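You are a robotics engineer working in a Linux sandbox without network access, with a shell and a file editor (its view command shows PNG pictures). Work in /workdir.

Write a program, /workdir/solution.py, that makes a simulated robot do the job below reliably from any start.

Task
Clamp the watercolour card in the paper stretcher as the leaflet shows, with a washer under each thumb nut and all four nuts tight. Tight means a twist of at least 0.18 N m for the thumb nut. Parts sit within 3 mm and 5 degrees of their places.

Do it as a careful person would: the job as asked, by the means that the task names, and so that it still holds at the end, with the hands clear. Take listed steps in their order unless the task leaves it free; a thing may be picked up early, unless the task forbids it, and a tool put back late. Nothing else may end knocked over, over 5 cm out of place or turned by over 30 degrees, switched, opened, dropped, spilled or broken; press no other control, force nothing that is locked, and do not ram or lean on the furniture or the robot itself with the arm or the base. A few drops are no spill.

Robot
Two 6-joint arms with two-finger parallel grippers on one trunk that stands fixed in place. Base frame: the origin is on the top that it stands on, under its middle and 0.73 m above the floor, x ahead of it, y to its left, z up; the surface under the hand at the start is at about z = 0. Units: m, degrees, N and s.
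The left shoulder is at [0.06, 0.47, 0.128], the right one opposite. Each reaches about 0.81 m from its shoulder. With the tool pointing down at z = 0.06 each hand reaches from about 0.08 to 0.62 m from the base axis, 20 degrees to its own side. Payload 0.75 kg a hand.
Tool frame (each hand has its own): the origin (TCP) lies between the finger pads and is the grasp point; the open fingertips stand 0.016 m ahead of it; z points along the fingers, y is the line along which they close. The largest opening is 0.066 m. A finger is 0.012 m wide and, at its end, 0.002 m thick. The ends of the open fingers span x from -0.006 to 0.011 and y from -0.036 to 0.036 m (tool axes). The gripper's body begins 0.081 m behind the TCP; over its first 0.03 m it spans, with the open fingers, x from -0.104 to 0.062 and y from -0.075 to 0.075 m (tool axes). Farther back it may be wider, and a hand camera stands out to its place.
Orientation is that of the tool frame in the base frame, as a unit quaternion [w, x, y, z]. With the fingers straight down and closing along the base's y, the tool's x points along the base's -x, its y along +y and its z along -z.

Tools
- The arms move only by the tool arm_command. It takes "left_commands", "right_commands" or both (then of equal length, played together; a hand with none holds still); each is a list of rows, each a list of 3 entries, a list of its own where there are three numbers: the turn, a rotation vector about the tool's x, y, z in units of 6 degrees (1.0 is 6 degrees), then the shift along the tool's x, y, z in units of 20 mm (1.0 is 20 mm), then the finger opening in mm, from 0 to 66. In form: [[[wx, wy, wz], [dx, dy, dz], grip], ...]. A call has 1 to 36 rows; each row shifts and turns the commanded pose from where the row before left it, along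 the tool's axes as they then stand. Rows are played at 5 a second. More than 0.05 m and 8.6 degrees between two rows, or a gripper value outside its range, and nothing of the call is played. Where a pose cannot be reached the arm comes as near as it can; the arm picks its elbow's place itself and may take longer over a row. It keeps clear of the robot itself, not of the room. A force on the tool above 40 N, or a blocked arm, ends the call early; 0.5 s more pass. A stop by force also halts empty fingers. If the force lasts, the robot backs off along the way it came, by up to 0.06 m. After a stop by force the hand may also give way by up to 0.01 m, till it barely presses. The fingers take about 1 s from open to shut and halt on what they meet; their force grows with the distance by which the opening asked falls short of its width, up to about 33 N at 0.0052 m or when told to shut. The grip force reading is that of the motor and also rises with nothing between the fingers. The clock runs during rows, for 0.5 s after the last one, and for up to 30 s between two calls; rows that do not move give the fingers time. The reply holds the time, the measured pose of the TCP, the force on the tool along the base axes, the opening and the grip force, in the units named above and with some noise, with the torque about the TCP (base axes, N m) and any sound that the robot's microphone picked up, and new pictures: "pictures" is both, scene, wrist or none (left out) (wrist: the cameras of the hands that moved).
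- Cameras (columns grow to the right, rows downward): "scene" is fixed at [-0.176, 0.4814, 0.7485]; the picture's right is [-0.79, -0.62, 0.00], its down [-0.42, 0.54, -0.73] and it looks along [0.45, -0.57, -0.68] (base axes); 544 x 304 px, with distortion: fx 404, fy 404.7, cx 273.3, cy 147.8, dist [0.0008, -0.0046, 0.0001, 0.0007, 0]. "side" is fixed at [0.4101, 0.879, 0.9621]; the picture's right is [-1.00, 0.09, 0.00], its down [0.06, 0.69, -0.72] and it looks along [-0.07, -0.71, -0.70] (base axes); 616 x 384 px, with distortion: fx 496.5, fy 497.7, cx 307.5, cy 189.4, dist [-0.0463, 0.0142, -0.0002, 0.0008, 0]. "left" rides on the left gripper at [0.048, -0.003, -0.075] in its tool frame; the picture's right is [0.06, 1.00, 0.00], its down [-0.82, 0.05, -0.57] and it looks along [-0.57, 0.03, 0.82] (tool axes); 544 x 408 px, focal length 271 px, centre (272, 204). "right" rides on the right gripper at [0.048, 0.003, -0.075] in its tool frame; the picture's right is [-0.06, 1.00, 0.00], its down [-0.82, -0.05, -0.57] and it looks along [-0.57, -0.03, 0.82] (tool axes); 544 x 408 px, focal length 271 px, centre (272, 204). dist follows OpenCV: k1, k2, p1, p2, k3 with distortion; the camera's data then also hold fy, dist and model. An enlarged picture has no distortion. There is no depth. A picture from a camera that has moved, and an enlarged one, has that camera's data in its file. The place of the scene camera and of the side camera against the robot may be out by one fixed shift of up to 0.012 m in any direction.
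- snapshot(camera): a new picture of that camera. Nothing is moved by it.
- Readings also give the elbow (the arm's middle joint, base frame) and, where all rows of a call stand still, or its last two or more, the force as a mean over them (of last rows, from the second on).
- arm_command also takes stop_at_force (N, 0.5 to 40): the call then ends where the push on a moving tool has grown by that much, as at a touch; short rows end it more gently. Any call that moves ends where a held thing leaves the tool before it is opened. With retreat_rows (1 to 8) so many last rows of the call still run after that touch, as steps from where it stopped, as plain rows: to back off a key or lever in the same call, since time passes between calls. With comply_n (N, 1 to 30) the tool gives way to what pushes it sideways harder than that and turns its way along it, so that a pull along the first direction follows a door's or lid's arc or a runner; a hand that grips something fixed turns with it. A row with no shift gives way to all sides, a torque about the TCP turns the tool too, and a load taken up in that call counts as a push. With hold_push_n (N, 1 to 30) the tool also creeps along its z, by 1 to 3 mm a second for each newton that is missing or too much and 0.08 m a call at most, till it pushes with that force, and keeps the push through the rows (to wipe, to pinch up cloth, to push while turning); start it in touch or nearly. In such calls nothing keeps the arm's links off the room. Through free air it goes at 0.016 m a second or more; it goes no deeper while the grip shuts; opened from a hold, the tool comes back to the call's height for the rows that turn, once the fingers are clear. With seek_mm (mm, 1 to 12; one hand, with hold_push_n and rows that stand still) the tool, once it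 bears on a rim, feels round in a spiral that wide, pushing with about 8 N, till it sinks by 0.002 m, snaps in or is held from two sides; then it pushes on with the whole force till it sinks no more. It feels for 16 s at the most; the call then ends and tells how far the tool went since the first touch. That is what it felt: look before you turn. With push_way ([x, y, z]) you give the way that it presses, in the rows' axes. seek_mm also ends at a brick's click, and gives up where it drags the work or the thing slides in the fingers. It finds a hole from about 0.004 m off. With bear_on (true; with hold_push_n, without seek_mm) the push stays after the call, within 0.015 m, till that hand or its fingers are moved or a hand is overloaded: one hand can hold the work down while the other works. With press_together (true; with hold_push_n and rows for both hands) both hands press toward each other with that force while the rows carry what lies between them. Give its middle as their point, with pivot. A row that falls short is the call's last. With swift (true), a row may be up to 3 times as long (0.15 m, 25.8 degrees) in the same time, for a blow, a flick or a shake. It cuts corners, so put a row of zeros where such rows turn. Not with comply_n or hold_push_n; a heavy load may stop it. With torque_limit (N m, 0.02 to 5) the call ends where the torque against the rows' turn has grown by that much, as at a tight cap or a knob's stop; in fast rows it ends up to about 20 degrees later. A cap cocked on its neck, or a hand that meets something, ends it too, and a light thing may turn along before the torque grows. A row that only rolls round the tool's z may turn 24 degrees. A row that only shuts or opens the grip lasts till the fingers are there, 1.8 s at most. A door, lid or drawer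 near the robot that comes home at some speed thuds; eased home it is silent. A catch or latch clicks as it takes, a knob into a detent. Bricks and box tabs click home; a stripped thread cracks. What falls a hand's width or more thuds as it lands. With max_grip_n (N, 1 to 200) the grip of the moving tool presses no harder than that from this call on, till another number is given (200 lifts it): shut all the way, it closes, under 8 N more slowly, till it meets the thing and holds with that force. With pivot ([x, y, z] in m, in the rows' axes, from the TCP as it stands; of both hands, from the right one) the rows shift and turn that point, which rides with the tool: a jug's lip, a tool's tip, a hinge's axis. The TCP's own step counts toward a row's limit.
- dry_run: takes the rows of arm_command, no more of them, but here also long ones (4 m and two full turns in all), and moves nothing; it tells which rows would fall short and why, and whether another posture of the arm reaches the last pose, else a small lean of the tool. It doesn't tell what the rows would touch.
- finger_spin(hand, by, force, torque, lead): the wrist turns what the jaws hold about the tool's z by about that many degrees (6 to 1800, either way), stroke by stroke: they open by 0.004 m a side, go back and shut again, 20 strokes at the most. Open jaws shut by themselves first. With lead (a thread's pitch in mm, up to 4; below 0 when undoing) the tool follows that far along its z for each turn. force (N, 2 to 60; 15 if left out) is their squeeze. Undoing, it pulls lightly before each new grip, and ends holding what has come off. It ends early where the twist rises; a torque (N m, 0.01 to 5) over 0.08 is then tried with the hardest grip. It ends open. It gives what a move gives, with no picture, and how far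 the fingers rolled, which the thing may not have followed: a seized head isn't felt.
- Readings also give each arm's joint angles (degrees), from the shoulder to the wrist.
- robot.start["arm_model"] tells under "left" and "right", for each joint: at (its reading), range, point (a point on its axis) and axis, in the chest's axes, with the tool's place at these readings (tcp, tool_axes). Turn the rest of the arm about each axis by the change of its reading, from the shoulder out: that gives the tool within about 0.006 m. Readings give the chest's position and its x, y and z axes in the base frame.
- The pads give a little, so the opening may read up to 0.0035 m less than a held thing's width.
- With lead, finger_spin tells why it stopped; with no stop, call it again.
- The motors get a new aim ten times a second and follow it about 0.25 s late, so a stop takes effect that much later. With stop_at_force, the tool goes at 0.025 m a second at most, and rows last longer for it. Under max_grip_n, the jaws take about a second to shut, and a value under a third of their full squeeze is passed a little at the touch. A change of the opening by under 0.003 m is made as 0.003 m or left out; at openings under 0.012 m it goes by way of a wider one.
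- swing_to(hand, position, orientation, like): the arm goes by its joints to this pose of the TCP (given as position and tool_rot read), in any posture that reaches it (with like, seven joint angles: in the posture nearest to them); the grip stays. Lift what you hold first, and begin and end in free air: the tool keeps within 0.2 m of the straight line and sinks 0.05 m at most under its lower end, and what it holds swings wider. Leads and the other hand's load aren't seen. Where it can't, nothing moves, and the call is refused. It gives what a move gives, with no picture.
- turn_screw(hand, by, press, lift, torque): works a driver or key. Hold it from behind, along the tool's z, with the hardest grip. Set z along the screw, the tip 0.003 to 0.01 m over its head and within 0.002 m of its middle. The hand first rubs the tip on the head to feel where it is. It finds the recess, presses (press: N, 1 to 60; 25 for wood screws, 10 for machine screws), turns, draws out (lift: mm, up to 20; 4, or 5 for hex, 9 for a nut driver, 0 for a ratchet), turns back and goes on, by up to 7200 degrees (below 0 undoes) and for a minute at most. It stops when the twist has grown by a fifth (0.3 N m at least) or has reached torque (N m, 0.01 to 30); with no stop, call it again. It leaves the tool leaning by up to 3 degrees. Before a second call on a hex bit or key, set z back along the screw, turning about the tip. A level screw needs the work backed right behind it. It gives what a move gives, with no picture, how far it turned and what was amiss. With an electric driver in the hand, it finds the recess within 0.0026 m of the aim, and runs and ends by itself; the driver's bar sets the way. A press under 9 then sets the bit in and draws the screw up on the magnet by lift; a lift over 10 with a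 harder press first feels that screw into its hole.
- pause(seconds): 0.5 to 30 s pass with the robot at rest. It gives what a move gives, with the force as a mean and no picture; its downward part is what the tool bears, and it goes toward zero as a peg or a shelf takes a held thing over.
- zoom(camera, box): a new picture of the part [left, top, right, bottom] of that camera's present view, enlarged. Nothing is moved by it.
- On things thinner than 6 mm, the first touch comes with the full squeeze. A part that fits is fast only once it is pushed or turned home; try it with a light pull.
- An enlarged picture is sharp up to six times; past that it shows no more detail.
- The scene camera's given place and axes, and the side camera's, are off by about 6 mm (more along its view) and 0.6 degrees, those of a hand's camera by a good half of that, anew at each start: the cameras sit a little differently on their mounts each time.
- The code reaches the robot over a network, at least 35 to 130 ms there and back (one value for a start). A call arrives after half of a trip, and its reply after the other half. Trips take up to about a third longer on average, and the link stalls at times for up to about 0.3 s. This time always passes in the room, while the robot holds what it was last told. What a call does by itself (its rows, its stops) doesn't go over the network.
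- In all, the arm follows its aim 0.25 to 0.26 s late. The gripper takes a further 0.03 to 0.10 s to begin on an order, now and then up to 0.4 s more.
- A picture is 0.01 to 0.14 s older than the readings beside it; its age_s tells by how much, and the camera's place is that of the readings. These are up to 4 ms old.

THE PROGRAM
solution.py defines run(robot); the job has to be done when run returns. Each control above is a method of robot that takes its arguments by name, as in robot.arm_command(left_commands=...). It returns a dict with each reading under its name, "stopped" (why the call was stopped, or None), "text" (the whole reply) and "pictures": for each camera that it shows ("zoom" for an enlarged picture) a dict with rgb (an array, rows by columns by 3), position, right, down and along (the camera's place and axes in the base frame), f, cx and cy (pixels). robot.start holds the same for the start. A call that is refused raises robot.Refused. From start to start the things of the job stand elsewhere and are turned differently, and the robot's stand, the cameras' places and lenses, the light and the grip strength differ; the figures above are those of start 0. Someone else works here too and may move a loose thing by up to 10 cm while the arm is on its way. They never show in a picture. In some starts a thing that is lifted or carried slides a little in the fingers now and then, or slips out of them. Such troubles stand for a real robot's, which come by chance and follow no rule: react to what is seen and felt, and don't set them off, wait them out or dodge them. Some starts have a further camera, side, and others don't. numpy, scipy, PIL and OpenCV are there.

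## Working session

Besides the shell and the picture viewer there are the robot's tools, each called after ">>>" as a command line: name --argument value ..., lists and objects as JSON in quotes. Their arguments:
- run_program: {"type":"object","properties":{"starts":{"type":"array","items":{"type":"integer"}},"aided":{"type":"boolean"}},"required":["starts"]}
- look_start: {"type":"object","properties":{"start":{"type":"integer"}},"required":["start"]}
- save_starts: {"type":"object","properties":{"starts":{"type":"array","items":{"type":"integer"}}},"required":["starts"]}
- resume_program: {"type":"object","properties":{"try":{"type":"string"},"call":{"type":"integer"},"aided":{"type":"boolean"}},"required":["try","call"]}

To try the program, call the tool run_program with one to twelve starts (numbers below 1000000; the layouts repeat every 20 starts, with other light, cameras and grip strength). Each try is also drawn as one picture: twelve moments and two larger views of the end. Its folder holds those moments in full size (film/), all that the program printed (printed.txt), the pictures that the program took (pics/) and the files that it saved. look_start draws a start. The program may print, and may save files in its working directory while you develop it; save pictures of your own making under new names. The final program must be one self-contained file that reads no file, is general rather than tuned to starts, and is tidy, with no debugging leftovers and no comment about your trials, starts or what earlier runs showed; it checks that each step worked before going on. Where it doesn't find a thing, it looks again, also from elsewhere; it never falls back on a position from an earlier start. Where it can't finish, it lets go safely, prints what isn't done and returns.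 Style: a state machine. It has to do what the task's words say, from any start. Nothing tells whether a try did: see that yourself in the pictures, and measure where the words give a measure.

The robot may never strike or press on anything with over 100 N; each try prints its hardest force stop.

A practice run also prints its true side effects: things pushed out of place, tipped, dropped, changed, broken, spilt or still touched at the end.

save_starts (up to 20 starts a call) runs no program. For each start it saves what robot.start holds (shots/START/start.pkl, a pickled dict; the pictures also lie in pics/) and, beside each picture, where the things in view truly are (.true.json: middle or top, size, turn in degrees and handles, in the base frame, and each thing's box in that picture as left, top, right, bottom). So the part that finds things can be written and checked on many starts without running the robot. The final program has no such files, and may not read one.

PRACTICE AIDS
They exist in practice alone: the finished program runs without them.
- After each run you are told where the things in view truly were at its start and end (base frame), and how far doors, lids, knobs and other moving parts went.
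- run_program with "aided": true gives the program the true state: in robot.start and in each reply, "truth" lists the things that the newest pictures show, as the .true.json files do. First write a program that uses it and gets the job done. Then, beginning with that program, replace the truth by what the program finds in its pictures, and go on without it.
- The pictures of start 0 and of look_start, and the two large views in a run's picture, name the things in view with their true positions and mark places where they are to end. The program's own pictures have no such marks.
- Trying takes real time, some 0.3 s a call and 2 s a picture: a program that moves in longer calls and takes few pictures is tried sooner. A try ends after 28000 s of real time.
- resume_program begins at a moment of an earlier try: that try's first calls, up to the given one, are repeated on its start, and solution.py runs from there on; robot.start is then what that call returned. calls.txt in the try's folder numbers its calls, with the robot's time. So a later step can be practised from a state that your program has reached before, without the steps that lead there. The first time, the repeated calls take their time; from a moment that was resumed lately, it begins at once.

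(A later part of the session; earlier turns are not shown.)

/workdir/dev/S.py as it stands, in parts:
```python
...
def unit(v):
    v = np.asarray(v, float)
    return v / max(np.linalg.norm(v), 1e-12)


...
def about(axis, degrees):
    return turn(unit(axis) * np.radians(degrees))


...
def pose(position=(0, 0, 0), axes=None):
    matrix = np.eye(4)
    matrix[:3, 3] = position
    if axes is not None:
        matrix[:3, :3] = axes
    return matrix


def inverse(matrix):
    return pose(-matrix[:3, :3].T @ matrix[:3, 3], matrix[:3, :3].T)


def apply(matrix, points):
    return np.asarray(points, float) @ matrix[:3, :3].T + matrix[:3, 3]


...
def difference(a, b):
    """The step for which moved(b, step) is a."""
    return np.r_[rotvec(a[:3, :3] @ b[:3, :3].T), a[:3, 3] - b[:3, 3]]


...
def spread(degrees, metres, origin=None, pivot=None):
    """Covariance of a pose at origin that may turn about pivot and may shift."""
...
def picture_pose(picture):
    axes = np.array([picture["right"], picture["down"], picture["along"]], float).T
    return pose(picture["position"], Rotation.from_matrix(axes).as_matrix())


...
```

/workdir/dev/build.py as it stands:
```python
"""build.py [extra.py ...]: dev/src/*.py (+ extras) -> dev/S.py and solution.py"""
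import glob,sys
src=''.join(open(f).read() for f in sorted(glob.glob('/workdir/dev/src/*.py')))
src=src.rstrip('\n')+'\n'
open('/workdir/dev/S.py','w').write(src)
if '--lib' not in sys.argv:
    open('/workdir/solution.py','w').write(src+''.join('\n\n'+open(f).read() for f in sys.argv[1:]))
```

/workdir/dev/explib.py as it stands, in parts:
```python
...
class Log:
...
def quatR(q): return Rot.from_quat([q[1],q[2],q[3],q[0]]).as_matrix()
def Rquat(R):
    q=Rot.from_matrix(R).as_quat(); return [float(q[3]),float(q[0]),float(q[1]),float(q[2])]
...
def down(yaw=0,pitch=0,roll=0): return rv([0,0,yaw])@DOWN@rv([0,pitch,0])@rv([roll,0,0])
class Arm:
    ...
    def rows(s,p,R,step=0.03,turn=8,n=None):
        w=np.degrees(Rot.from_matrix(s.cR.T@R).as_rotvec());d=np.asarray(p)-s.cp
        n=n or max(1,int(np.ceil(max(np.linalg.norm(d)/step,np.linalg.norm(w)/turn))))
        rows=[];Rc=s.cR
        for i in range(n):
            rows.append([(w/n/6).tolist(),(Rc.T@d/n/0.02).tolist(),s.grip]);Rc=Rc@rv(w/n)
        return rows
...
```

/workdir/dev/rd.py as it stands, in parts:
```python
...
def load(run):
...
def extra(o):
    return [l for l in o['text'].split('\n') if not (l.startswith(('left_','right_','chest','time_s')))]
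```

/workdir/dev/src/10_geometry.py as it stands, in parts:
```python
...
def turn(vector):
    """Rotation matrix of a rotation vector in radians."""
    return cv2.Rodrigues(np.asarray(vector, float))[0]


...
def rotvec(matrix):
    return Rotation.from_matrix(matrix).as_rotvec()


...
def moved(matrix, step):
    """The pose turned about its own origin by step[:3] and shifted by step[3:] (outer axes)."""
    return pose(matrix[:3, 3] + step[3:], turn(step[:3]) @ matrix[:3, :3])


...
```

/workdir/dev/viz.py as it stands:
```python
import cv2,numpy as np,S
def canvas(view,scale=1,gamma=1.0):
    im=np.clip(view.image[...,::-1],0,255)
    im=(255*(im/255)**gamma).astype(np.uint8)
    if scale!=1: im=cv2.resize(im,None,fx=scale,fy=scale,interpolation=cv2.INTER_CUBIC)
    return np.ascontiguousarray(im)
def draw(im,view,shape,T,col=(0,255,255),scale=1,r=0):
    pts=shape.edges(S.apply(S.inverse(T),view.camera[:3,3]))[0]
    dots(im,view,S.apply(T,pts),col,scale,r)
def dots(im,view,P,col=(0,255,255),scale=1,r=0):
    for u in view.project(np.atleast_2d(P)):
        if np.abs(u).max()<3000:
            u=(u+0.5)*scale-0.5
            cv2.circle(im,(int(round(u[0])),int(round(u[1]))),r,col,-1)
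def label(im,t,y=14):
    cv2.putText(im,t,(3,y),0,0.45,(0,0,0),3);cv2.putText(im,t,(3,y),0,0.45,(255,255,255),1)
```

View /workdir/dev/m.png

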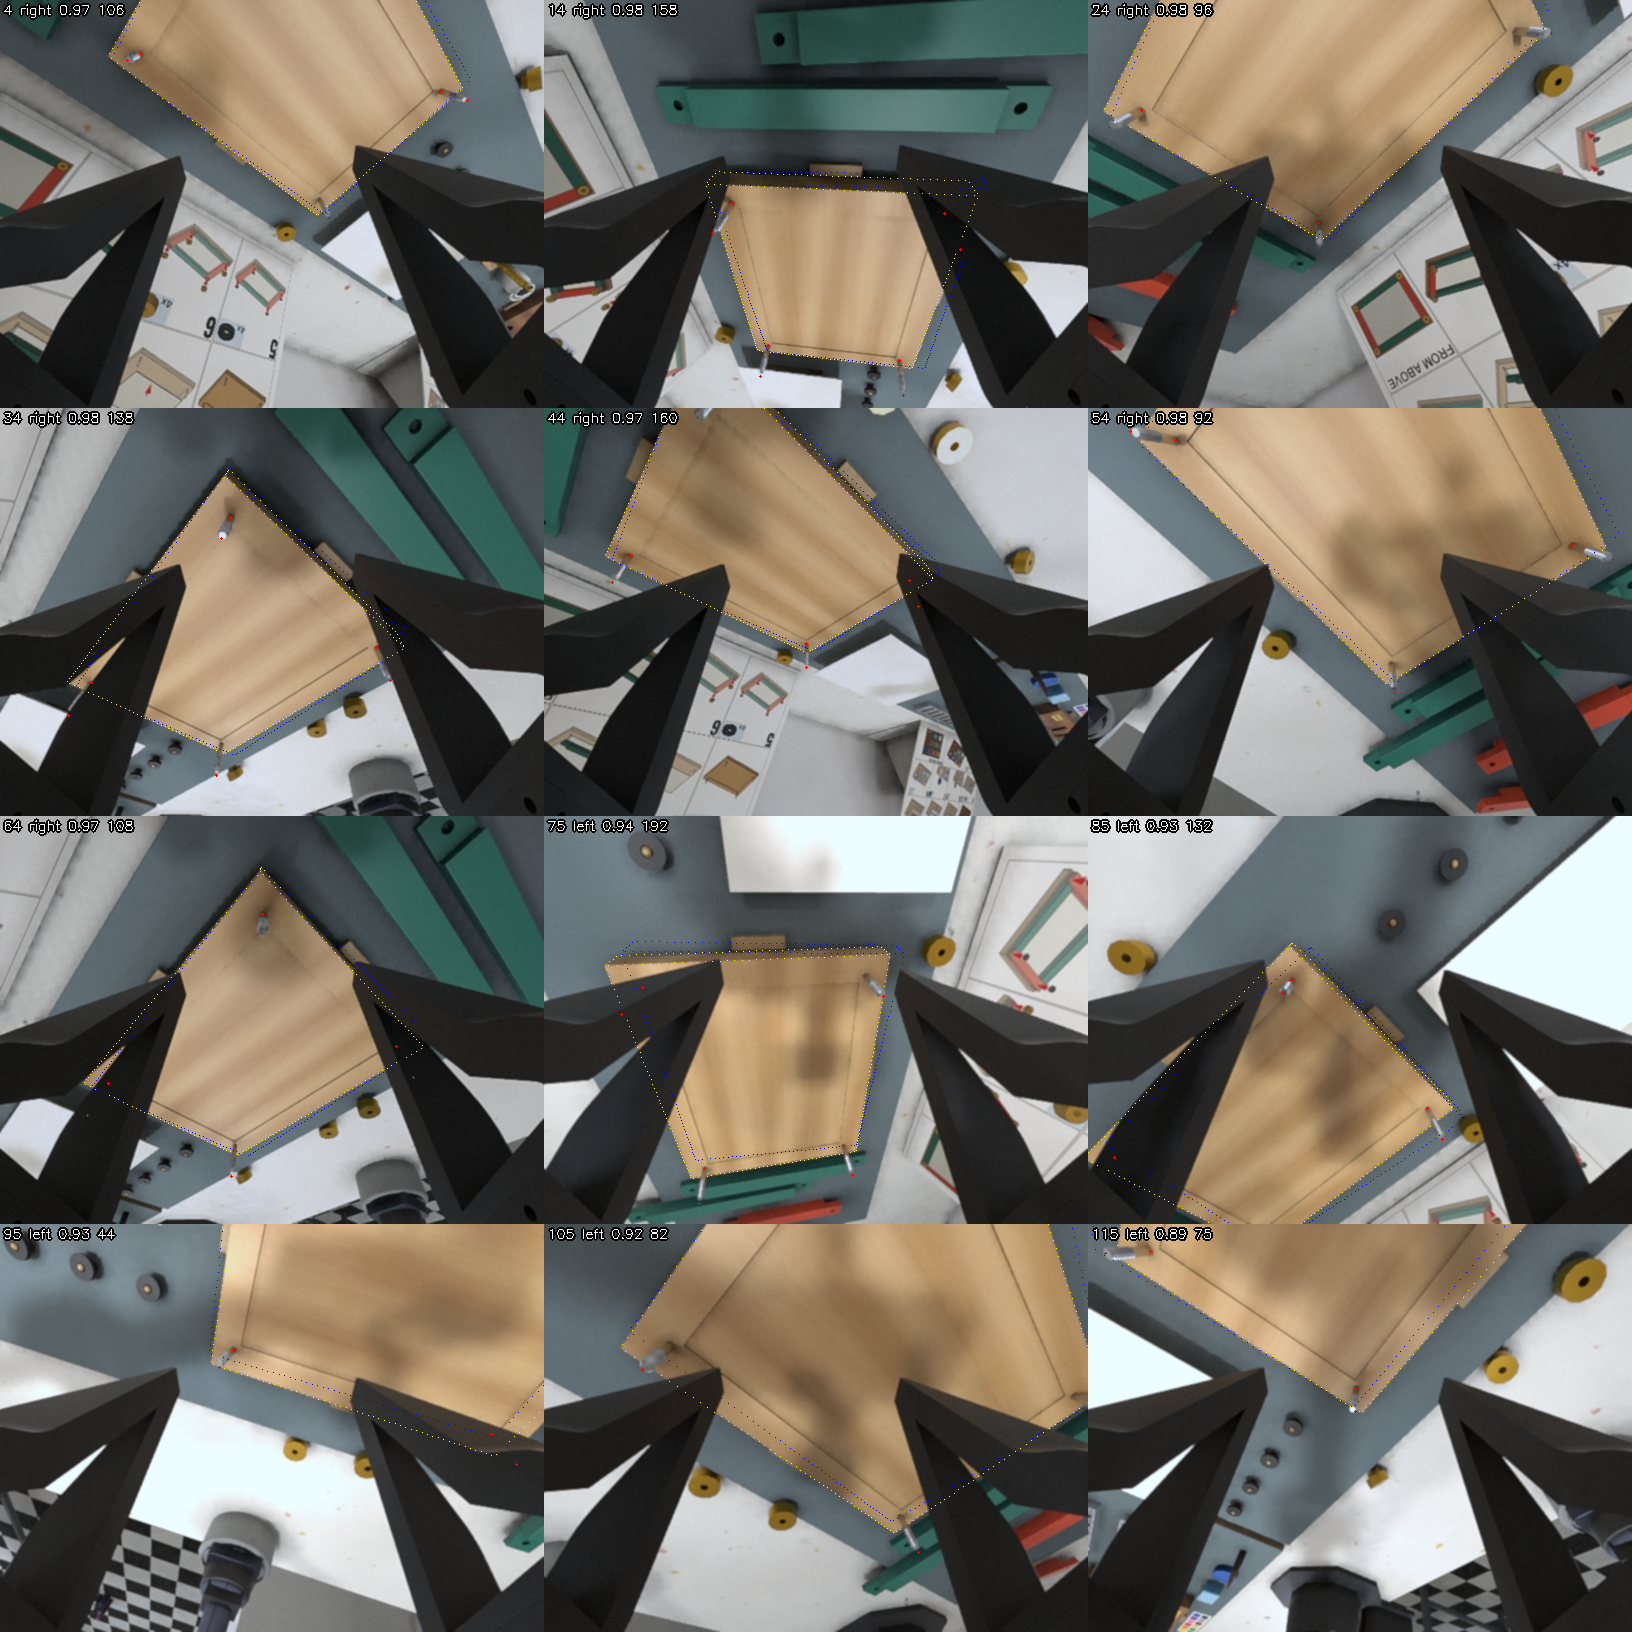

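```bash
cd /workdir; cat > dev/t_err.py <<'E'
import sys,pickle; sys.path.insert(0,'/workdir/dev')
from S import *; from rd import *
from explib import quatR
np.set_printoptions(precision=2,suppress=True,linewidth=200)
J6=[0,1,3,4,5,6]
def chain(m,chest,q):
    T=pose(chest);pts=[];axs=[]
    for j in J6:
        p=np.array(m['point'][j]);a=unit(m['axis'][j])
        pts.append(apply(T,p));axs.append(T[:3,:3]@a)
        Rj=about(a,q[j]-m['at'][j]);T=T@pose(p-Rj@p,Rj)
    return np.array(pts),np.array(axs),T@pose(m['tcp'],Rotation.from_matrix(np.array(m['tool_axes']).T).as_matrix())
T0=pose([0.36,-0.058,0.032])
def features(pts,axs,Tt):
    # gravity torques from rough masses
    coms=[(pts[1]+pts[2])/2,(pts[2]+pts[4])/2,(pts[4]+Tt[:3,3])/2]
    ms=[0.8,0.8,0.9];first=[1,2,4]
    tau=np.zeros(6)
    for c,m_,f in zip(coms,ms,first):
        for j in range(6):
            if j<=f or (f==2 and j==3) or f==4: tau[j]+=axs[j]@np.cross(c-pts[j],[0,0,-9.81*m_])
    return tau
for run in ('005_start0','005_start3','005_start6'):
  L=load(run);st=L[0][2];res=pickle.load(open(f'/workdir/dev/{run}.pkl','rb'))
  for h in ('right','left'):
    m=st['arm_model'][h];rows=[];fk=[]
    prevq=None;sgn=np.zeros(6)
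    for r in res:
        if r['h']!=h: continue
        pts,axs,Tt=chain(m,[0,0,0.128],r['q'])
        q=np.array(r['q'])[J6]
        if prevq is not None: sgn=np.where(abs(q-prevq)>0.25,np.sign(q-prevq),sgn)
        prevq=q
        if r['sup']<0.85 or r['short']: continue
        Tr=pose(r['pos'],quatR(r['rot']));fk.append(difference(Tr,Tt))
        # apparent base displacement y = -(camera error) at base origin
        y=difference(r['place'],T0);o=T0[:3,3]
        Jm=-np.array([np.r_[a,np.cross(a,o-p)] for p,a in zip(pts,axs)]).T
        tau=features(pts,axs,Tt)
        C=r['read'];cam=-np.array([np.r_[a,np.cross(a,o-C[:3,3])] for a in Tt[:3,:3].T]+[np.r_[0,0,0,a] for a in Tt[:3,:3].T]).T
        W=np.linalg.inv(np.linalg.inv(r['info']+np.eye(6))+spread(0.05,0.0002))
        rows.append(dict(y=y,W=W,off=Jm,sag=Jm*tau,sgn=Jm*sgn,gs=Jm*np.tanh(tau/0.05),cam=cam,world=np.eye(6),tcp=Tr[:3,3],q=q,tau=tau,good=np.sqrt(np.diag(np.linalg.inv(r['info']+np.eye(6)))[:3]).max()<0.005))
    fk=np.array(fk);print(run,h,len(rows),'FK-read mm',(fk[:,3:]*1000).mean(0),(fk[:,3:]*1000).std(0),'raw rot deg',np.degrees([r['y'][:3] for r in rows if r['good']]).std(0),np.degrees([np.linalg.norm(r['y'][:3]) for r in rows if r['good']]).mean())
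    sig=dict(off=0.04,sag=0.03,sgn=0.01,gs=0.01,cam=np.r_[[0.006]*3,[0.003]*3],world=np.r_[[0.005]*3,[0.003]*3])
    for use in (['off','cam'],['off','cam','sag'],['off','cam','sag','world'],['off','cam','sag','sgn'],['off','cam','sag','gs'],['off','cam','sag','sgn','gs','world']):
        P=np.diag(1/np.concatenate([np.broadcast_to(sig[u],6) for u in use])**2);w=np.ones(len(rows))
        for it in range(6):
            H=P.copy();b=0
            for r,wi in zip(rows,w):
                A=np.concatenate([r[u] for u in use],1);H+=wi*A.T@r['W']@A;b=b+wi*A.T@r['W']@r['y']
            x=np.linalg.solve(H,b);E=[r['y']-np.concatenate([r[u] for u in use],1)@x for r in rows]
            chi=np.array([e@r['W']@e for e,r in zip(E,rows)]);w=1/(1+chi/(2*np.median(chi)))
        g=np.array([r['good'] for r in rows]);E=np.array(E)
        et=np.array([e[3:]+np.cross(e[:3],r['tcp']-T0[:3,3]) for e,r in zip(E,rows)])
        print('   ',use[2:],'chi',np.median(chi).round(1),'rot',np.degrees(E[g,:3]).std(0),'tcp',et[g].std(0)*1000,g.sum())
    for i,u in enumerate(use): print('       ',u,np.degrees(x[6*i:6*i+6]) if u not in('cam','world') else np.r_[np.degrees(x[6*i:6*i+3]),1000*x[6*i+3:6*i+6]])
E
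python3 dev/t_err.py
```

```text
005_start0 right 61 FK-read mm [-0.03 -0.04  0.05] [0.24 0.21 0.31] raw rot deg [0.48 0.31 0.08] 2.27173274030166
    [] chi 2.8 rot [0.06 0.04 0.06] tcp [0.33 0.31 0.34] 21
    ['sag'] chi 2.1 rot [0.05 0.06 0.04] tcp [0.36 0.25 0.33] 21
    ['sag', 'world'] chi 1.0 rot [0.04 0.04 0.04] tcp [0.26 0.18 0.23] 21
    ['sag', 'sgn'] chi 2.0 rot [0.05 0.06 0.04] tcp [0.36 0.25 0.33] 21
    ['sag', 'gs'] chi 1.8 rot [0.05 0.06 0.04] tcp [0.36 0.25 0.33] 21
    ['sag', 'sgn', 'gs', 'world'] chi 1.0 rot [0.04 0.04 0.04] tcp [0.26 0.18 0.23] 21
        off [-0.13 -0.08  0.19  0.2  -0.21 -2.27]
        cam [-0.21  0.04 -0.07  2.32  1.21 -3.25]
        sag [ 0.    0.   -0.    0.08  0.25 -0.  ]
        sgn [-0. -0. -0. -0. -0. -0.]
        gs [ 0.   -0.01  0.01  0.01 -0.01 -0.  ]
        world [-0.16 -0.03 -0.03 -0.49  0.04  1.39]
005_start0 left 44 FK-read mm [-0.06  0.08  0.05] [0.29 0.22 0.26] raw rot deg [0.52 0.39 0.44] 4.094393178879841
    [] chi 7.8 rot [0.07 0.04 0.07] tcp [0.5  0.3  0.35] 19
    ['sag'] chi 4.6 rot [0.06 0.06 0.05] tcp [0.51 0.28 0.35] 19
    ['sag', 'world'] chi 1.6 rot [0.06 0.06 0.05] tcp [0.21 0.28 0.3 ] 19
    ['sag', 'sgn'] chi 4.8 rot [0.05 0.07 0.05] tcp [0.49 0.28 0.35] 19
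    ['sag', 'gs'] chi 4.5 rot [0.06 0.07 0.05] tcp [0.49 0.26 0.35] 19
    ['sag', 'sgn', 'gs', 'world'] chi 1.5 rot [0.07 0.06 0.04] tcp [0.21 0.27 0.29] 19
        off [ 1.27  0.17  0.33 -3.89  0.14  0.09]
        cam [-0.15 -0.21 -0.02  1.17  1.75  0.11]
        sag [ 0.    0.   -0.13  0.57  0.5   0.01]
        sgn [ 0.   -0.   -0.    0.01 -0.01  0.01]
        gs [ 0.    0.01  0.02 -0.03  0.01  0.02]
        world [-0.09  0.01 -0.11  0.03  2.57  1.51]
005_start3 right 61 FK-read mm [-0.   -0.07  0.01] [0.23 0.22 0.26] raw rot deg [0.4  0.37 0.21] 2.8510857684880966
    [] chi 9.1 rot [0.09 0.1  0.04] tcp [0.54 0.48 0.63] 22
    ['sag'] chi 7.5 rot [0.08 0.09 0.04] tcp [0.5  0.54 0.33] 22
    ['sag', 'world'] chi 1.0 rot [0.05 0.06 0.02] tcp [0.28 0.28 0.2 ] 22
    ['sag', 'sgn'] chi 7.5 rot [0.08 0.1  0.04] tcp [0.5  0.52 0.34] 22
    ['sag', 'gs'] chi 6.4 rot [0.08 0.09 0.05] tcp [0.48 0.53 0.34] 22
    ['sag', 'sgn', 'gs', 'world'] chi 1.0 rot [0.06 0.07 0.02] tcp [0.28 0.26 0.2 ] 22
        off [-0.05 -0.01  0.02 -0.56  1.44 -2.13]
        cam [-0.12  0.16 -0.07 -0.88  1.08  2.05]
        sag [ 0.    0.01  0.    0.2   0.23 -0.01]
        sgn [ 0.   -0.   -0.01 -0.01 -0.01  0.  ]
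        gs [ 0.   -0.    0.   -0.   -0.02 -0.02]
        world [-0.12 -0.07 -0.17 -3.57 -1.39  1.9 ]
005_start3 left 44 FK-read mm [-0.05 -0.01 -0.13] [0.23 0.19 0.3 ] raw rot deg [0.97 0.14 0.36] 3.0918908199476682
    [] chi 11.1 rot [0.1  0.13 0.05] tcp [0.41 0.6  0.33] 17
    ['sag'] chi 6.8 rot [0.07 0.13 0.04] tcp [0.53 0.56 0.29] 17
    ['sag', 'world'] chi 1.0 rot [0.05 0.04 0.05] tcp [0.25 0.16 0.18] 17
    ['sag', 'sgn'] chi 7.6 rot [0.08 0.13 0.04] tcp [0.51 0.53 0.31] 17
    ['sag', 'gs'] chi 7.0 rot [0.07 0.13 0.05] tcp [0.55 0.59 0.28] 17
    ['sag', 'sgn', 'gs', 'world'] chi 1.1 rot [0.05 0.04 0.05] tcp [0.25 0.16 0.18] 17
        off [-1.13 -0.26  0.25  2.92  1.11 -1.28]
        cam [-0.33 -0.24  0.06  3.06 -3.24 -2.37]
        sag [ 0.    0.   -0.02  0.15  0.21  0.  ]
        sgn [ 0.    0.    0.    0.01  0.   -0.01]
        gs [ 0.   -0.02  0.02  0.01 -0.    0.  ]
        world [ 0.09 -0.17  0.27 -2.26 -2.06  1.27]
005_start6 right 44 FK-read mm [-0.04  0.02  0.04] [0.27 0.23 0.32] raw rot deg [0.64 0.47 0.35] 5.4685523873445
    [] chi 5.7 rot [0.07 0.11 0.04] tcp [0.35 0.35 0.59] 10
    ['sag'] chi 5.0 rot [0.05 0.11 0.04] tcp [0.36 0.39 0.43] 10
    ['sag', 'world'] chi 1.2 rot [0.08 0.07 0.02] tcp [0.09 0.31 0.33] 10
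    ['sag', 'sgn'] chi 4.9 rot [0.05 0.11 0.04] tcp [0.36 0.37 0.44] 10
    ['sag', 'gs'] chi 5.0 rot [0.05 0.11 0.03] tcp [0.34 0.38 0.43] 10
    ['sag', 'sgn', 'gs', 'world'] chi 1.1 rot [0.07 0.07 0.02] tcp [0.09 0.29 0.31] 10
        off [ 0.98  0.46 -0.03 -2.87  0.5  -2.93]
        cam [ 0.02  0.46 -0.06 -3.61 -2.13  3.93]
        sag [ 0.    0.01 -0.01  0.05 -0.12  0.01]
        sgn [-0.   -0.   -0.   -0.01 -0.   -0.01]
        gs [ 0.    0.03 -0.    0.01  0.04  0.02]
        world [ 0.04  0.45 -0.01 -1.64 -2.36  1.12]
005_start6 left 46 FK-read mm [-0.02  0.    0.02] [0.3  0.19 0.32] raw rot deg [0.08 0.19 0.18] 1.682482664740973
    [] chi 4.8 rot [0.08 0.19 0.05] tcp [0.25 0.47 0.9 ] 18
    ['sag'] chi 4.1 rot [0.08 0.19 0.04] tcp [0.31 0.47 0.87] 18
    ['sag', 'world'] chi 0.9 rot [0.04 0.17 0.03] tcp [0.16 0.28 0.71] 18
    ['sag', 'sgn'] chi 3.9 rot [0.08 0.18 0.03] tcp [0.31 0.46 0.88] 18
    ['sag', 'gs'] chi 3.4 rot [0.08 0.19 0.04] tcp [0.32 0.49 0.86] 18
    ['sag', 'sgn', 'gs', 'world'] chi 0.7 rot [0.04 0.17 0.03] tcp [0.16 0.29 0.72] 18
        off [-0.34  0.07 -0.1   0.46  1.15  0.62]
        cam [ 0.2   0.03 -0.04  0.8   2.55  0.51]
        sag [ 0.   -0.02 -0.01  0.11  0.23  0.01]
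        sgn [ 0.   -0.   -0.   -0.01 -0.01  0.01]
        gs [ 0.    0.   -0.01 -0.01 -0.    0.01]
        world [ 0.04 -0.27  0.17 -1.95 -0.21  2.28]
```

```bash
cd /workdir
cat > dev/t_noise.py <<'E'
import sys,pickle; sys.path.insert(0,'/workdir/dev')
from S import *; from rd import *
from explib import quatR
np.set_printoptions(precision=4,suppress=True,linewidth=200)
for run in ('005_start0','005_start3','005_start6'):
    L=load(run)
    for h in ('left','right'):
        M=[inverse(pose(o[h+'_position'],quatR(o[h+'_tool_rot'])))@picture_pose(o['pictures'][h]) for n,k,o in L if h in o.get('pictures',{})]
        R=Rotation.from_matrix([m[:3,:3] for m in M]).mean().as_matrix();p=np.mean([m[:3,3] for m in M],0)
        d=np.array([difference(m,pose(p,R)) for m in M])
        print(run,h,p,R.T.ravel(),np.degrees(d[:,:3].std(0)).round(3),(d[:,3:].std(0)*1000).round(2))
L=load('004')
for i,(n,k,o) in enumerate(L):
    if n=='zoom' and i in (6,7):
        p=o['pictures']['zoom'];print(p['position'],p['along'],p['f'],p['cx'],p['cy'],k)
print(L[5][2]['pictures']['right']['position'],L[5][2]['pictures']['right']['along'])
L=load('003')
print(np.array([o['right_position']+o['right_tool_rot']+o['left_position']+o['left_tool_rot']+o['left_joint angles'] for n,k,o in L[1:12]])[:,7:])
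E
python3 dev/t_noise.py
```

```text
005_start0 left [ 0.0478 -0.0028 -0.0743] [ 0.0601  0.9982  0.     -0.8168  0.0492 -0.5748 -0.5738  0.0345  0.8183] [0.046 0.052 0.045] [0.56 0.47 0.2 ]
005_start0 right [ 0.0479  0.0031 -0.0743] [-0.0597  0.9982 -0.0002 -0.8167 -0.0489 -0.575  -0.5739 -0.0341  0.8182] [0.054 0.049 0.048] [0.45 0.48 0.17]
005_start3 left [ 0.0479 -0.003  -0.0743] [ 0.0598  0.9982 -0.     -0.8166  0.0489 -0.5751 -0.574   0.0344  0.8181] [0.035 0.049 0.043] [0.42 0.52 0.17]
005_start3 right [ 0.0477  0.0029 -0.0744] [-0.0598  0.9982  0.0001 -0.8167 -0.0489 -0.5749 -0.5739 -0.0344  0.8182] [0.041 0.043 0.048] [0.42 0.51 0.18]
005_start6 left [ 0.048  -0.0031 -0.0743] [ 0.0605  0.9982 -0.0004 -0.8167  0.0492 -0.575  -0.5739  0.0351  0.8182] [0.055 0.07  0.046] [0.5  0.41 0.18]
005_start6 right [ 0.0478  0.0028 -0.0743] [-0.0591  0.9983  0.0003 -0.8165 -0.0482 -0.5753 -0.5743 -0.0342  0.8179] [0.077 0.072 0.053] [0.46 0.4  0.19]
[ 0.1082 -0.1651  0.1768] [ 0.7128 -0.0231 -0.701 ] 1134.8 -188.3 532.5 {'camera': 'right', 'box': [317, 77, 447, 174]}
[ 0.1082 -0.1651  0.1767] [ 0.7129 -0.0231 -0.7009] 1134.8 272.0 51.3 {'camera': 'right', 'box': [207, 192, 337, 289]}
[ 0.1081 -0.165   0.1768] [ 0.7125 -0.0231 -0.7013]
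[[ 0.3605  0.212   0.2292 -0.008   0.002   1.      0.009  40.7     8.      0.     79.6    -0.1    93.7    40.4   ]
 [ 0.3605  0.212   0.2292 -0.008   0.002   1.      0.009  40.7     8.      0.     79.6    -0.1    93.7    40.4   ]
 [ 0.3605  0.2119  0.2293 -0.008   0.002   1.      0.009  40.7     8.      0.     79.6    -0.1    93.7    40.4   ]
 [ 0.3605  0.2118  0.2293 -0.008   0.002   1.      0.008  40.7     8.      0.     79.6    -0.1    93.7    40.4   ]
 [ 0.3603  0.2111  0.2293 -0.009   0.002   1.      0.006  40.7     8.      0.     79.6     0.1    93.6    40.4   ]
 [ 0.3603  0.2111  0.2293 -0.009   0.002   1.      0.006  40.7     8.      0.     79.6     0.1    93.6    40.4   ]
 [ 0.3603  0.2111  0.2293 -0.009   0.002   1.      0.006  40.7     8.      0.     79.6     0.1    93.6    40.4   ]
 [ 0.3603  0.2111  0.2293 -0.009   0.002   1.      0.006  40.7     8.      0.     79.6     0.1    93.6    40.4   ]
 [ 0.3603  0.2112  0.2293 -0.009   0.002   1.      0.006  40.7     8.      0.     79.6     0.1    93.6    40.4   ]
 [ 0.3603  0.2112  0.2293 -0.009   0.002   1.      0.006  40.7     8.      0.     79.6     0.1    93.6    40.4   ]
 [ 0.3603  0.2112  0.2292 -0.009   0.002   1.      0.006  40.7     8.      0.     79.6     0.1    93.6    40.4   ]]
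```

```bash
cd /workdir; cat > dev/src/40_kinematics.py <<'E'
# ---------------------------------------------------------------- kinematics and calibration

class Chain:
    """An arm's joints as the robot's own model has them."""

    def __init__(self, model, chest):
        self.used = [j for j, axis in enumerate(model["axis"]) if np.any(axis)]
        self.zero = np.radians(model["at"])[self.used]
        self.limits = np.radians(model["range"])[self.used]
        self.points = apply(chest, model["point"])[self.used]
        self.axes = np.array([chest[:3, :3] @ unit(model["axis"][j]) for j in self.used])
        tool_axes = Rotation.from_matrix(np.array(model["tool_axes"]).T).as_matrix()
        self.tool = chest @ pose(model["tcp"], tool_axes)

    def forward(self, joints):
        """The tool's pose, and a point and the direction of each joint's axis."""
        place, points, axes = np.eye(4), np.empty((6, 3)), np.empty((6, 3))
        for j, angle in enumerate(joints - self.zero):
            points[j], axes[j] = apply(place, self.points[j]), place[:3, :3] @ self.axes[j]
            rotation = turn(self.axes[j] * angle)
            place = place @ pose(self.points[j] - rotation @ self.points[j], rotation)
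        return place @ self.tool, points, axes


def twists(points, axes, origin):
    """How a pose at origin changes with turns about the given axes: one column for each."""
    return np.r_[axes.T, np.cross(axes, origin - points).T]


def free_twists(frame, origin):
    """The same for the three turns about and three shifts along a frame's axes."""
    axes = frame[:3, :3].T
    return np.c_[twists(frame[:3, 3], axes, origin), np.r_[np.zeros((3, 3)), axes.T]]


def solve_joints(forward, limits, target, joints, rounds=40):
    """Joint angles near the given ones that bring the tool to the target, or None."""
    scale = np.array([0.2, 0.2, 0.2, 1, 1, 1])
    for _ in range(rounds):
        tool, points, axes = forward(joints)
        miss = difference(target, tool) * scale
        if np.linalg.norm(miss) < 2e-5:
            return joints
        slopes = twists(points, axes, tool[:3, 3]) * scale[:, None]
        step = np.linalg.solve(slopes.T @ slopes + 1e-6 * np.eye(6), slopes.T @ miss)
        step *= min(1, 0.35 / max(np.abs(step).max(), 1e-9))
        joints = np.clip(joints + step, *limits.T)
    return None


E
python3 dev/build.py --lib
cat > dev/x_fric.py <<'E'
import sys; sys.path.insert(0,'/workdir/dev')
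from explib import Log,quatR,Rquat,down
import time,pickle
def run(robot):
    t0=time.time()
    robot=Log(robot);st=robot.start;out=[]
    for h,sg in (('right',-1),('left',1)):
        ch=Chain(st['arm_model'][h],pose([0,0,0.128]))
        q=np.radians(st[h+'_joint angles'])[ch.used]
        for p in ([0.3,0.2*sg,0.12],[0.42,0.05*sg,0.12]):
            T=pose(p,down(-30*sg));q=solve_joints(ch.forward,ch.limits,T,q)
            o=robot.swing_to(hand=h,position=p,orientation=Rquat(T[:3,:3]),like=np.insert(np.degrees(q),2,0).tolist())
            aim=T
            seq=list(np.arange(0,2.01,0.25))+list(np.arange(1.75,-2.01,-0.25))+list(np.arange(-1.75,0.01,0.25))
            seq=[np.radians(s)*np.array([.7,.7,.7,1,1,1]) for s in seq]
            rng=np.random.default_rng(0)
            seq+=[np.radians(rng.uniform(-1.5,1.5,6)) for i in range(14)]
            for k,s in enumerate(seq):
                T2=ch.forward(q+s)[0];n=1 if k<33 else (3 if k<40 else 8)
                rows=[];a=aim
                for i in range(n):
                    b=moved(aim,difference(T2,aim)*(i+1)/n);d=inverse(a)@b;a=b
                    rows.append([(np.degrees(rotvec(d[:3,:3]))/6).tolist(),(d[:3,3]/0.02).tolist(),66])
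                rows+=[[[0,0,0],[0,0,0],66]]*2
                o=robot.arm_command(**{h+'_commands':rows},pictures='wrist');aim=T2
                out.append((h,p,q,s,picture_pose(o['pictures'][h]),o[h+'_joint angles'],o[h+'_force'],o[h+'_ft_torque'],'reach' in o['text']))
        robot.swing_to(hand=h,position=[0.3,0.3*sg,0.2],orientation=Rquat(down(0)))
    pickle.dump(out,open('fric.pkl','wb'))
    print(time.time()-t0)
E
python3 dev/build.py dev/x_fric.py
```

```text
(no output)
```

>>> run_program --starts '[0,6]'

```text
start 0: the program ran to its end; ended at 291 s after 194 calls; force stops 0; side effects: none; picture: runs/006_start0/film.png
truly, at the start (base frame, m): watercolour card middle [0.42, 0.222, 0.041], turned -90.0 degrees; long clamp bar middle [0.36, -0.243, 0.02], turned 0.0 degrees; short clamp bar middle [0.36, -0.363, 0.02], turned 0.0 degrees; long clamp bar middle [0.282, -0.285, 0.02], turned -179.0 degrees; short clamp bar middle [0.303, -0.471, 0.02], turned 139.0 degrees; washer middle [0.3, 0.307, 0.022], turned -90.0 degrees; washer middle [0.3, 0.25, 0.022], turned -90.0 degrees; washer middle [0.3, 0.193, 0.022], turned -90.0 degrees; washer middle [0.3, 0.136, 0.022], turned -90.0 degrees; thumb nut middle [0.185, -0.024, 0.008], turned -5.0 degrees; thumb nut middle [0.186, 0.149, 0.011], turned -155.0 degrees; thumb nut middle [0.202, -0.095, 0.02], turned 50.0 degrees; thumb nut middle [0.51, 0.069, 0.02], turned 65.0 degrees; stretcher base middle [0.36, -0.058, 0.041], turned -90.0 degrees; stretcher parts board middle [0.36, -0.058, 0.02], turned -90.0 degrees; brush handle middle [0.33, 0.417, 0.053], turned -90.0 degrees
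truly, at the end (base frame, m): watercolour card middle [0.42, 0.222, 0.041], turned -90.0 degrees; long clamp bar middle [0.36, -0.243, 0.02], turned 0.0 degrees; short clamp bar middle [0.36, -0.363, 0.02], turned 0.0 degrees; long clamp bar middle [0.282, -0.285, 0.02], turned -179.0 degrees; short clamp bar middle [0.303, -0.471, 0.02], turned 139.0 degrees; washer middle [0.3, 0.307, 0.022], turned -90.0 degrees; washer middle [0.3, 0.25, 0.022], turned -90.0 degrees; washer middle [0.3, 0.193, 0.022], turned -90.0 degrees; washer middle [0.3, 0.136, 0.022], turned -90.0 degrees; thumb nut middle [0.185, -0.024, 0.008], turned -5.0 degrees; thumb nut middle [0.186, 0.149, 0.011], turned -155.0 degrees; thumb nut middle [0.202, -0.095, 0.02], turned 50.0 degrees; thumb nut middle [0.51, 0.069, 0.02], turned 65.0 degrees; brush handle middle [0.33, 0.417, 0.053], turned -90.0 degrees; brush head middle [0.25, 0.417, 0.041], turned -90.0 degrees; water pot middle [0.33, 0.497, 0.036], turned -90.0 degrees
183.75759363174438

start 6: the program ran to its end; ended at 283 s after 194 calls; force stops 0; side effects: none; picture: runs/006_start6/film.png
truly, at the start (base frame, m): watercolour card middle [0.42, 0.222, 0.041], turned -90.0 degrees; long clamp bar middle [0.36, -0.243, 0.02], turned 0.0 degrees; short clamp bar middle [0.303, -0.356, 0.02], turned 6.0 degrees; long clamp bar middle [0.31, -0.295, 0.02], turned -177.0 degrees; short clamp bar middle [0.382, -0.466, 0.02], turned -161.0 degrees; washer middle [0.3, 0.307, 0.022], turned -90.0 degrees; washer middle [0.3, 0.25, 0.022], turned -90.0 degrees; washer middle [0.3, 0.193, 0.022], turned -90.0 degrees; washer middle [0.3, 0.136, 0.022], turned -90.0 degrees; thumb nut middle [0.141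, 0.158, 0.008], turned 87.0 degrees; thumb nut middle [0.513, 0.103, 0.02], turned -143.0 degrees; thumb nut middle [0.176, 0.241, 0.008], turned 35.0 degrees; thumb nut middle [0.208, -0.076, 0.02], turned 141.0 degrees; stretcher base middle [0.36, -0.058, 0.041], turned -90.0 degrees; stretcher parts board middle [0.36, -0.058, 0.02], turned -90.0 degrees; brush handle middle [0.33, 0.417, 0.053], turned -90.0 degrees
truly, at the end (base frame, m): watercolour card middle [0.42, 0.222, 0.041], turned -90.0 degrees; long clamp bar middle [0.36, -0.243, 0.02], turned 0.0 degrees; short clamp bar middle [0.303, -0.356, 0.02], turned 6.0 degrees; long clamp bar middle [0.31, -0.295, 0.02], turned -177.0 degrees; short clamp bar middle [0.382, -0.466, 0.02], turned -161.0 degrees; washer middle [0.3, 0.307, 0.022], turned -90.0 degrees; washer middle [0.3, 0.25, 0.022], turned -90.0 degrees; washer middle [0.3, 0.193, 0.022], turned -90.0 degrees; washer middle [0.3, 0.136, 0.022], turned -90.0 degrees; thumb nut middle [0.141, 0.158, 0.008], turned 87.0 degrees; thumb nut middle [0.513, 0.103, 0.02], turned -143.0 degrees; thumb nut middle [0.176, 0.241, 0.008], turned 35.0 degrees; thumb nut middle [0.208, -0.076, 0.02], turned 141.0 degrees; brush handle middle [0.33, 0.417, 0.053], turned -90.0 degrees; brush head middle [0.25, 0.417, 0.041], turned -90.0 degrees; water pot middle [0.33, 0.497, 0.036], turned -90.0 degrees
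180.5211260318756
```

```bash
cd /workdir; python3 -c "import matplotlib" ; cat > dev/t_fric.py <<'E'
import sys,pickle; sys.path.insert(0,'/workdir/dev')
from S import *; from rd import *
np.set_printoptions(precision=2,suppress=True,linewidth=220)
def mount(s): return pose([0.0479,-0.003*s,-0.0743],Rotation.from_matrix(np.array([[0.0598*s,0.9982,0],[-0.8167,0.0489*s,-0.575],[-0.574,0.0344*s,0.8182]]).T).as_matrix())
for run in ('006_start0','006_start6'):
    st=load(run)[0][2];out=pickle.load(open(f'/workdir/runs/{run}/fric.pkl','rb'))
    for b in range(0,len(out),47):
        h=out[b][0];ch=Chain(st['arm_model'][h],pose([0,0,0.128]));M=mount(1 if h=='left' else -1)
        E=[];Tq=[];Q=[]
        for _,p,q,s,C,ja,F,Tr,short in out[b:b+47]:
            qm=solve_joints(ch.forward,ch.limits,C@inverse(M),q);T,pts,axs=ch.forward(qm)
            E.append(np.degrees(q+s-qm));Tq.append(twists(pts,axs,T[:3,3]).T@np.r_[Tr,F]);Q.append(np.degrees(qm-q))
        E=np.array(E);Tq=np.array(Tq);Q=np.array(Q)
        print(run,h,p,'up',E[5:9].mean(0),'dn',E[19:25].mean(0),'sd',E[19:25].std(0),'Kp',np.array([-np.polyfit(E[:,j],Tq[:,j],1)[0] for j in range(6)]),any(o[-1] for o in out[b:b+47]))
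        if b==0 and run[-1]=='0':
            for e,t,qq in list(zip(E,Tq,Q))[4:]: print('  ',e,t,qq)
E
python3 dev/t_fric.py
```

```text
006_start0 right [0.3, -0.2, 0.12] up [ 0.11 -0.33 -0.22  0.12  0.15  0.18] dn [-0.35 -1.37 -0.98 -0.16 -0.16 -0.32] sd [0.12 0.04 0.06 0.09 0.06 0.09] Kp [0.41 1.17 2.28 0.38 0.96 0.2 ] False
   [ 0.12 -0.58 -0.42 -0.07  0.38  0.12] [-0.03 -0.6  -1.25 -0.06 -0.59 -0.02] [0.58 1.28 1.12 1.07 0.62 0.88]
   [ 0.08 -0.44 -0.25  0.22  0.25  0.14] [-0.18 -0.5  -0.57 -0.09 -0.17 -0.06] [0.8  1.32 1.13 1.03 1.   1.11]
   [ 0.06 -0.34 -0.24  0.09  0.06  0.23] [-0.09 -0.39 -0.07 -0.07  0.12 -0.06] [0.99 1.39 1.29 1.41 1.44 1.27]
   [ 0.21 -0.31 -0.2  -0.04  0.15  0.37] [-0.42 -0.64 -0.77 -0.28 -0.19 -0.08] [1.01 1.53 1.42 1.79 1.6  1.38]
   [ 0.07 -0.23 -0.2   0.2   0.15 -0.02] [-0.09 -0.49 -0.41 -0.07  0.03 -0.04] [1.33 1.63 1.6  1.8  1.85 2.02]
   [-0.12 -0.49 -0.48  0.08  0.11 -0.27] [-0.12 -0.07  0.12 -0.    0.17  0.02] [1.34 1.71 1.71 1.67 1.64 2.02]
   [-0.26 -0.73 -0.53  0.1   0.01 -0.33] [-0.02  0.2   0.54  0.12  0.3   0.11] [1.31 1.78 1.58 1.4  1.49 1.83]
   [-0.37 -0.87 -0.76 -0.13  0.28 -0.43] [ 0.12  0.33  0.04  0.07 -0.09  0.05] [1.24 1.74 1.63 1.38 0.97 1.68]
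   [-0.5  -1.06 -0.87 -0.01  0.05 -0.39] [0.16 0.81 0.77 0.16 0.13 0.05] [1.2  1.76 1.57 1.01 0.95 1.39]
   [-0.36 -1.21 -1.06 -0.26  0.07 -0.33] [ 0.05  0.58  0.29  0.14 -0.06  0.11] [0.89 1.74 1.59 1.01 0.68 1.08]
   [-0.4  -1.31 -0.83 -0.13  0.02 -0.46] [ 0.37  0.7   0.26  0.18 -0.12  0.05] [0.75 1.66 1.18 0.63 0.48 0.96]
   [-0.33 -1.47 -0.78 -0.05 -0.11 -0.52] [-0.05  0.82  0.28  0.01 -0.19  0.05] [0.5  1.64 0.95 0.3  0.36 0.77]
   [-0.28 -1.29 -0.92 -0.19  0.27 -0.06] [ 0.33  0.98  0.23  0.23 -0.38  0.01] [ 0.28  1.29  0.92  0.19 -0.27  0.06]
   [-0.21 -1.3  -1.03 -0.25 -0.13 -0.05] [0.06 1.07 0.99 0.11 0.15 0.1 ] [ 0.03  1.13  0.86  0.   -0.12 -0.2 ]
   [-0.41 -1.43 -0.98 -0.   -0.19 -0.35] [0.25 1.13 0.93 0.19 0.07 0.03] [ 0.06  1.08  0.63 -0.5  -0.31 -0.15]
   [-0.34 -1.38 -1.03 -0.26 -0.14 -0.4 ] [0.29 0.95 0.77 0.25 0.03 0.1 ] [-0.18  0.85  0.51 -0.49 -0.61 -0.35]
   [-0.42 -1.42 -0.91 -0.08 -0.25 -0.27] [0.19 0.95 0.73 0.21 0.03 0.07] [-0.28  0.72  0.21 -0.92 -0.75 -0.73]
   [-0.21 -1.41 -0.93 -0.12 -0.18 -0.18] [-0.05  1.49  1.34  0.02  0.18  0.01] [-0.67  0.53  0.05 -1.13 -1.07 -1.07]
   [-0.22 -1.3  -1.07 -0.29 -0.08 -0.3 ] [0.05 1.26 1.33 0.07 0.32 0.07] [-0.83  0.25  0.02 -1.21 -1.42 -1.2 ]
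   [-0.4  -1.35 -0.98 -0.18 -0.11 -0.3 ] [0.32 1.22 1.11 0.35 0.13 0.1 ] [-0.82  0.12 -0.24 -1.57 -1.64 -1.45]
   [-0.55 -1.37 -0.94 -0.05 -0.2  -0.47] [-0.02  1.15  0.8   0.11  0.02  0.07] [-0.85 -0.03 -0.46 -1.95 -1.8  -1.53]
   [-0.31 -1.07 -0.75  0.12  0.12 -0.16] [-0.13  0.34 -0.57 -0.08 -0.57  0.05] [-0.92 -0.15 -0.47 -1.87 -1.87 -1.59]
   [-0.12 -0.9  -0.61  0.15  0.04  0.08] [-0.04  0.2  -0.02 -0.18 -0.16 -0.12] [-0.93 -0.15 -0.44 -1.65 -1.54 -1.58]
   [-0.02 -0.7  -0.45  0.19  0.2   0.03] [ 0.17 -0.04 -1.09 -0.08 -0.74 -0.16] [-0.85 -0.18 -0.42 -1.44 -1.45 -1.28]
   [ 0.17 -0.49 -0.3   0.11  0.22  0.27] [-0.13 -0.63 -1.52 -0.16 -0.72 -0.04] [-0.87 -0.21 -0.4  -1.11 -1.22 -1.27]
   [ 0.24 -0.39 -0.11 -0.04 -0.11  0.18] [ 0.17 -0.34 -0.73 -0.05 -0.38 -0.11] [-0.76 -0.13 -0.42 -0.71 -0.64 -0.93]
   [ 0.06 -0.19 -0.33  0.22  0.09  0.1 ] [-0.21 -0.79 -0.72 -0.14 -0.13 -0.08] [-0.41 -0.16 -0.02 -0.72 -0.59 -0.6 ]
   [ 0.19 -0.15 -0.28  0.1   0.16  0.3 ] [-0.16 -0.85 -1.3  -0.17 -0.4  -0.06] [-0.37 -0.03  0.11 -0.35 -0.41 -0.55]
   [ 0.17 -0.24 -0.2  -0.12 -0.08  0.32] [ 0.04 -0.64 -0.26  0.03  0.19 -0.05] [-0.17  0.24  0.2   0.12  0.08 -0.32]
   [ 0.19 -0.93 -1.15 -0.16 -0.06  0.01] [-0.49  0.75  0.91 -0.24  0.14 -0.07] [ 0.22  0.24 -0.23 -1.29  1.    1.23]
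   [ 0.12  0.   -0.25  0.22  0.1  -0.5 ] [-0.13 -0.71 -0.97 -0.07 -0.19  0.07] [ 0.2   0.68  0.38  1.08  0.85 -0.99]
   [ 0.25 -1.31 -0.08 -0.19 -0.11  0.53] [-0.09 -0.41 -1.88 -0.09 -1.1  -0.08] [ 0.82 -0.09  0.77 -0.78  1.2  -0.41]
   [-0.32 -0.17 -1.16 -0.08 -0.    0.33] [ 0.25  0.32  1.89  0.09  1.16 -0.06] [-0.28 -0.07 -0.25 -1.05  0.51  0.11]
   [ 0.27 -0.37  0.03  0.19 -0.13  0.09] [-0.31 -0.67 -0.87 -0.21 -0.18 -0.02] [0.08 0.02 1.46 1.25 0.69 0.36]
   [ 0.17 -0.46 -0.88 -0.14 -0.22 -0.08] [-0.44  0.5   2.1  -0.28  1.23  0.05] [ 0.39  0.12 -0.22  0.8   0.29 -0.49]
   [-0.39 -0.19 -0.19  0.08  0.1   0.01] [-0.16 -0.89 -1.09 -0.04 -0.2  -0.  ] [ 0.35  1.36  1.49 -0.51  0.11 -0.54]
   [-0.04 -1.07 -1.17  0.01  0.04  0.19] [-0.18  0.94  0.48 -0.25 -0.12 -0.12] [ 0.33  0.58  0.84  1.16 -0.85  0.18]
   [-0.47 -0.24 -0.19 -0.18  0.08 -0.42] [-0.02 -0.74 -0.99  0.12 -0.37  0.08] [-0.78  1.24  1.05 -0.61  1.05 -0.9 ]
   [ 0.22 -1.16 -1.14  0.06 -0.13 -0.03] [-0.09  0.82  0.5  -0.08 -0.06  0.  ] [-0.71  0.11  0.99  0.83 -0.68 -1.32]
   [ 0.22 -0.97 -1.27 -0.25  0.06  0.55] [-0.12  1.05  1.3  -0.19  0.37 -0.11] [-0.5   0.07  0.04  0.5  -0.66 -0.03]
   [-0.39 -0.08 -0.41 -0.06  0.17  0.23] [-0.13 -0.64 -0.48 -0.12 -0.01 -0.02] [-0.51  1.41  0.01 -1.13  0.22  1.05]
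   [ 0.27 -0.18 -0.56  0.11  0.33  0.06] [-0.24 -0.25 -0.62 -0.22 -0.29 -0.06] [-0.45  1.54  0.56 -0.33  0.03  1.43]
   [ 0.32 -1.29 -0.2  -0.15  0.02 -0.23] [ 0.18 -0.16 -2.09  0.12 -1.28  0.06] [1.03 1.17 0.97 0.14 0.07 1.08]
006_start0 right [0.42, -0.05, 0.12] up [ 0.28 -0.39 -0.83  0.09  0.36  0.31] dn [-0.31 -1.94 -1.02 -0.11  0.22 -0.37] sd [0.06 0.26 0.15 0.13 0.31 0.13] Kp [0.64 0.41 2.05 0.28 1.45 0.19] False
006_start0 left [0.3, 0.2, 0.12] up [ 0.3  -0.47 -0.03  0.15  0.14  0.21] dn [-0.26 -1.55 -0.74 -0.25 -0.3  -0.19] sd [0.08 0.05 0.06 0.14 0.07 0.15] Kp [0.43 1.21 2.38 0.55 1.18 0.2 ] False
006_start0 left [0.42, 0.05, 0.12] up [ 0.33 -0.96 -0.22  0.1  -0.2   0.23] dn [-0.26 -2.39 -0.29 -0.18 -0.29 -0.28] sd [0.04 0.17 0.26 0.12 0.23 0.07] Kp [ 0.67  0.45 -0.9   0.29  2.24  0.21] False
006_start6 right [0.3, -0.2, 0.12] up [ 0.26 -0.41 -0.07  0.16  0.2   0.4 ] dn [-0.16 -1.44 -0.83 -0.17 -0.05 -0.17] sd [0.07 0.09 0.11 0.14 0.14 0.14] Kp [0.49 1.2  2.3  0.49 0.97 0.19] False
006_start6 right [0.42, -0.05, 0.12] up [ 0.29 -0.91  0.12  0.11 -0.26  0.43] dn [-0.19 -2.32 -0.27 -0.12 -0.05 -0.28] sd [0.03 0.07 0.28 0.06 0.19 0.13] Kp [ 0.36 -0.02  0.21  0.21  2.95  0.18] False
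006_start6 left [0.3, 0.2, 0.12] up [ 0.29 -0.23 -0.3   0.2   0.24  0.26] dn [-0.47 -1.34 -0.96  0.02 -0.14 -0.47] sd [0.08 0.07 0.08 0.08 0.14 0.17] Kp [0.39 1.3  2.34 0.63 0.93 0.17] False
006_start6 left [0.42, 0.05, 0.12] up [ 0.32 -0.21 -1.22  0.26  0.63  0.33] dn [-0.45 -2.05 -1.11 -0.03  0.07 -0.58] sd [0.08 0.21 0.33 0.13 0.27 0.13] Kp [0.34 0.63 0.82 0.17 1.15 0.17] FalseTraceback (most recent call last):
  File "<string>", line 1, in <module>
    import matplotlib
ModuleNotFoundError: No module named 'matplotlib'
```

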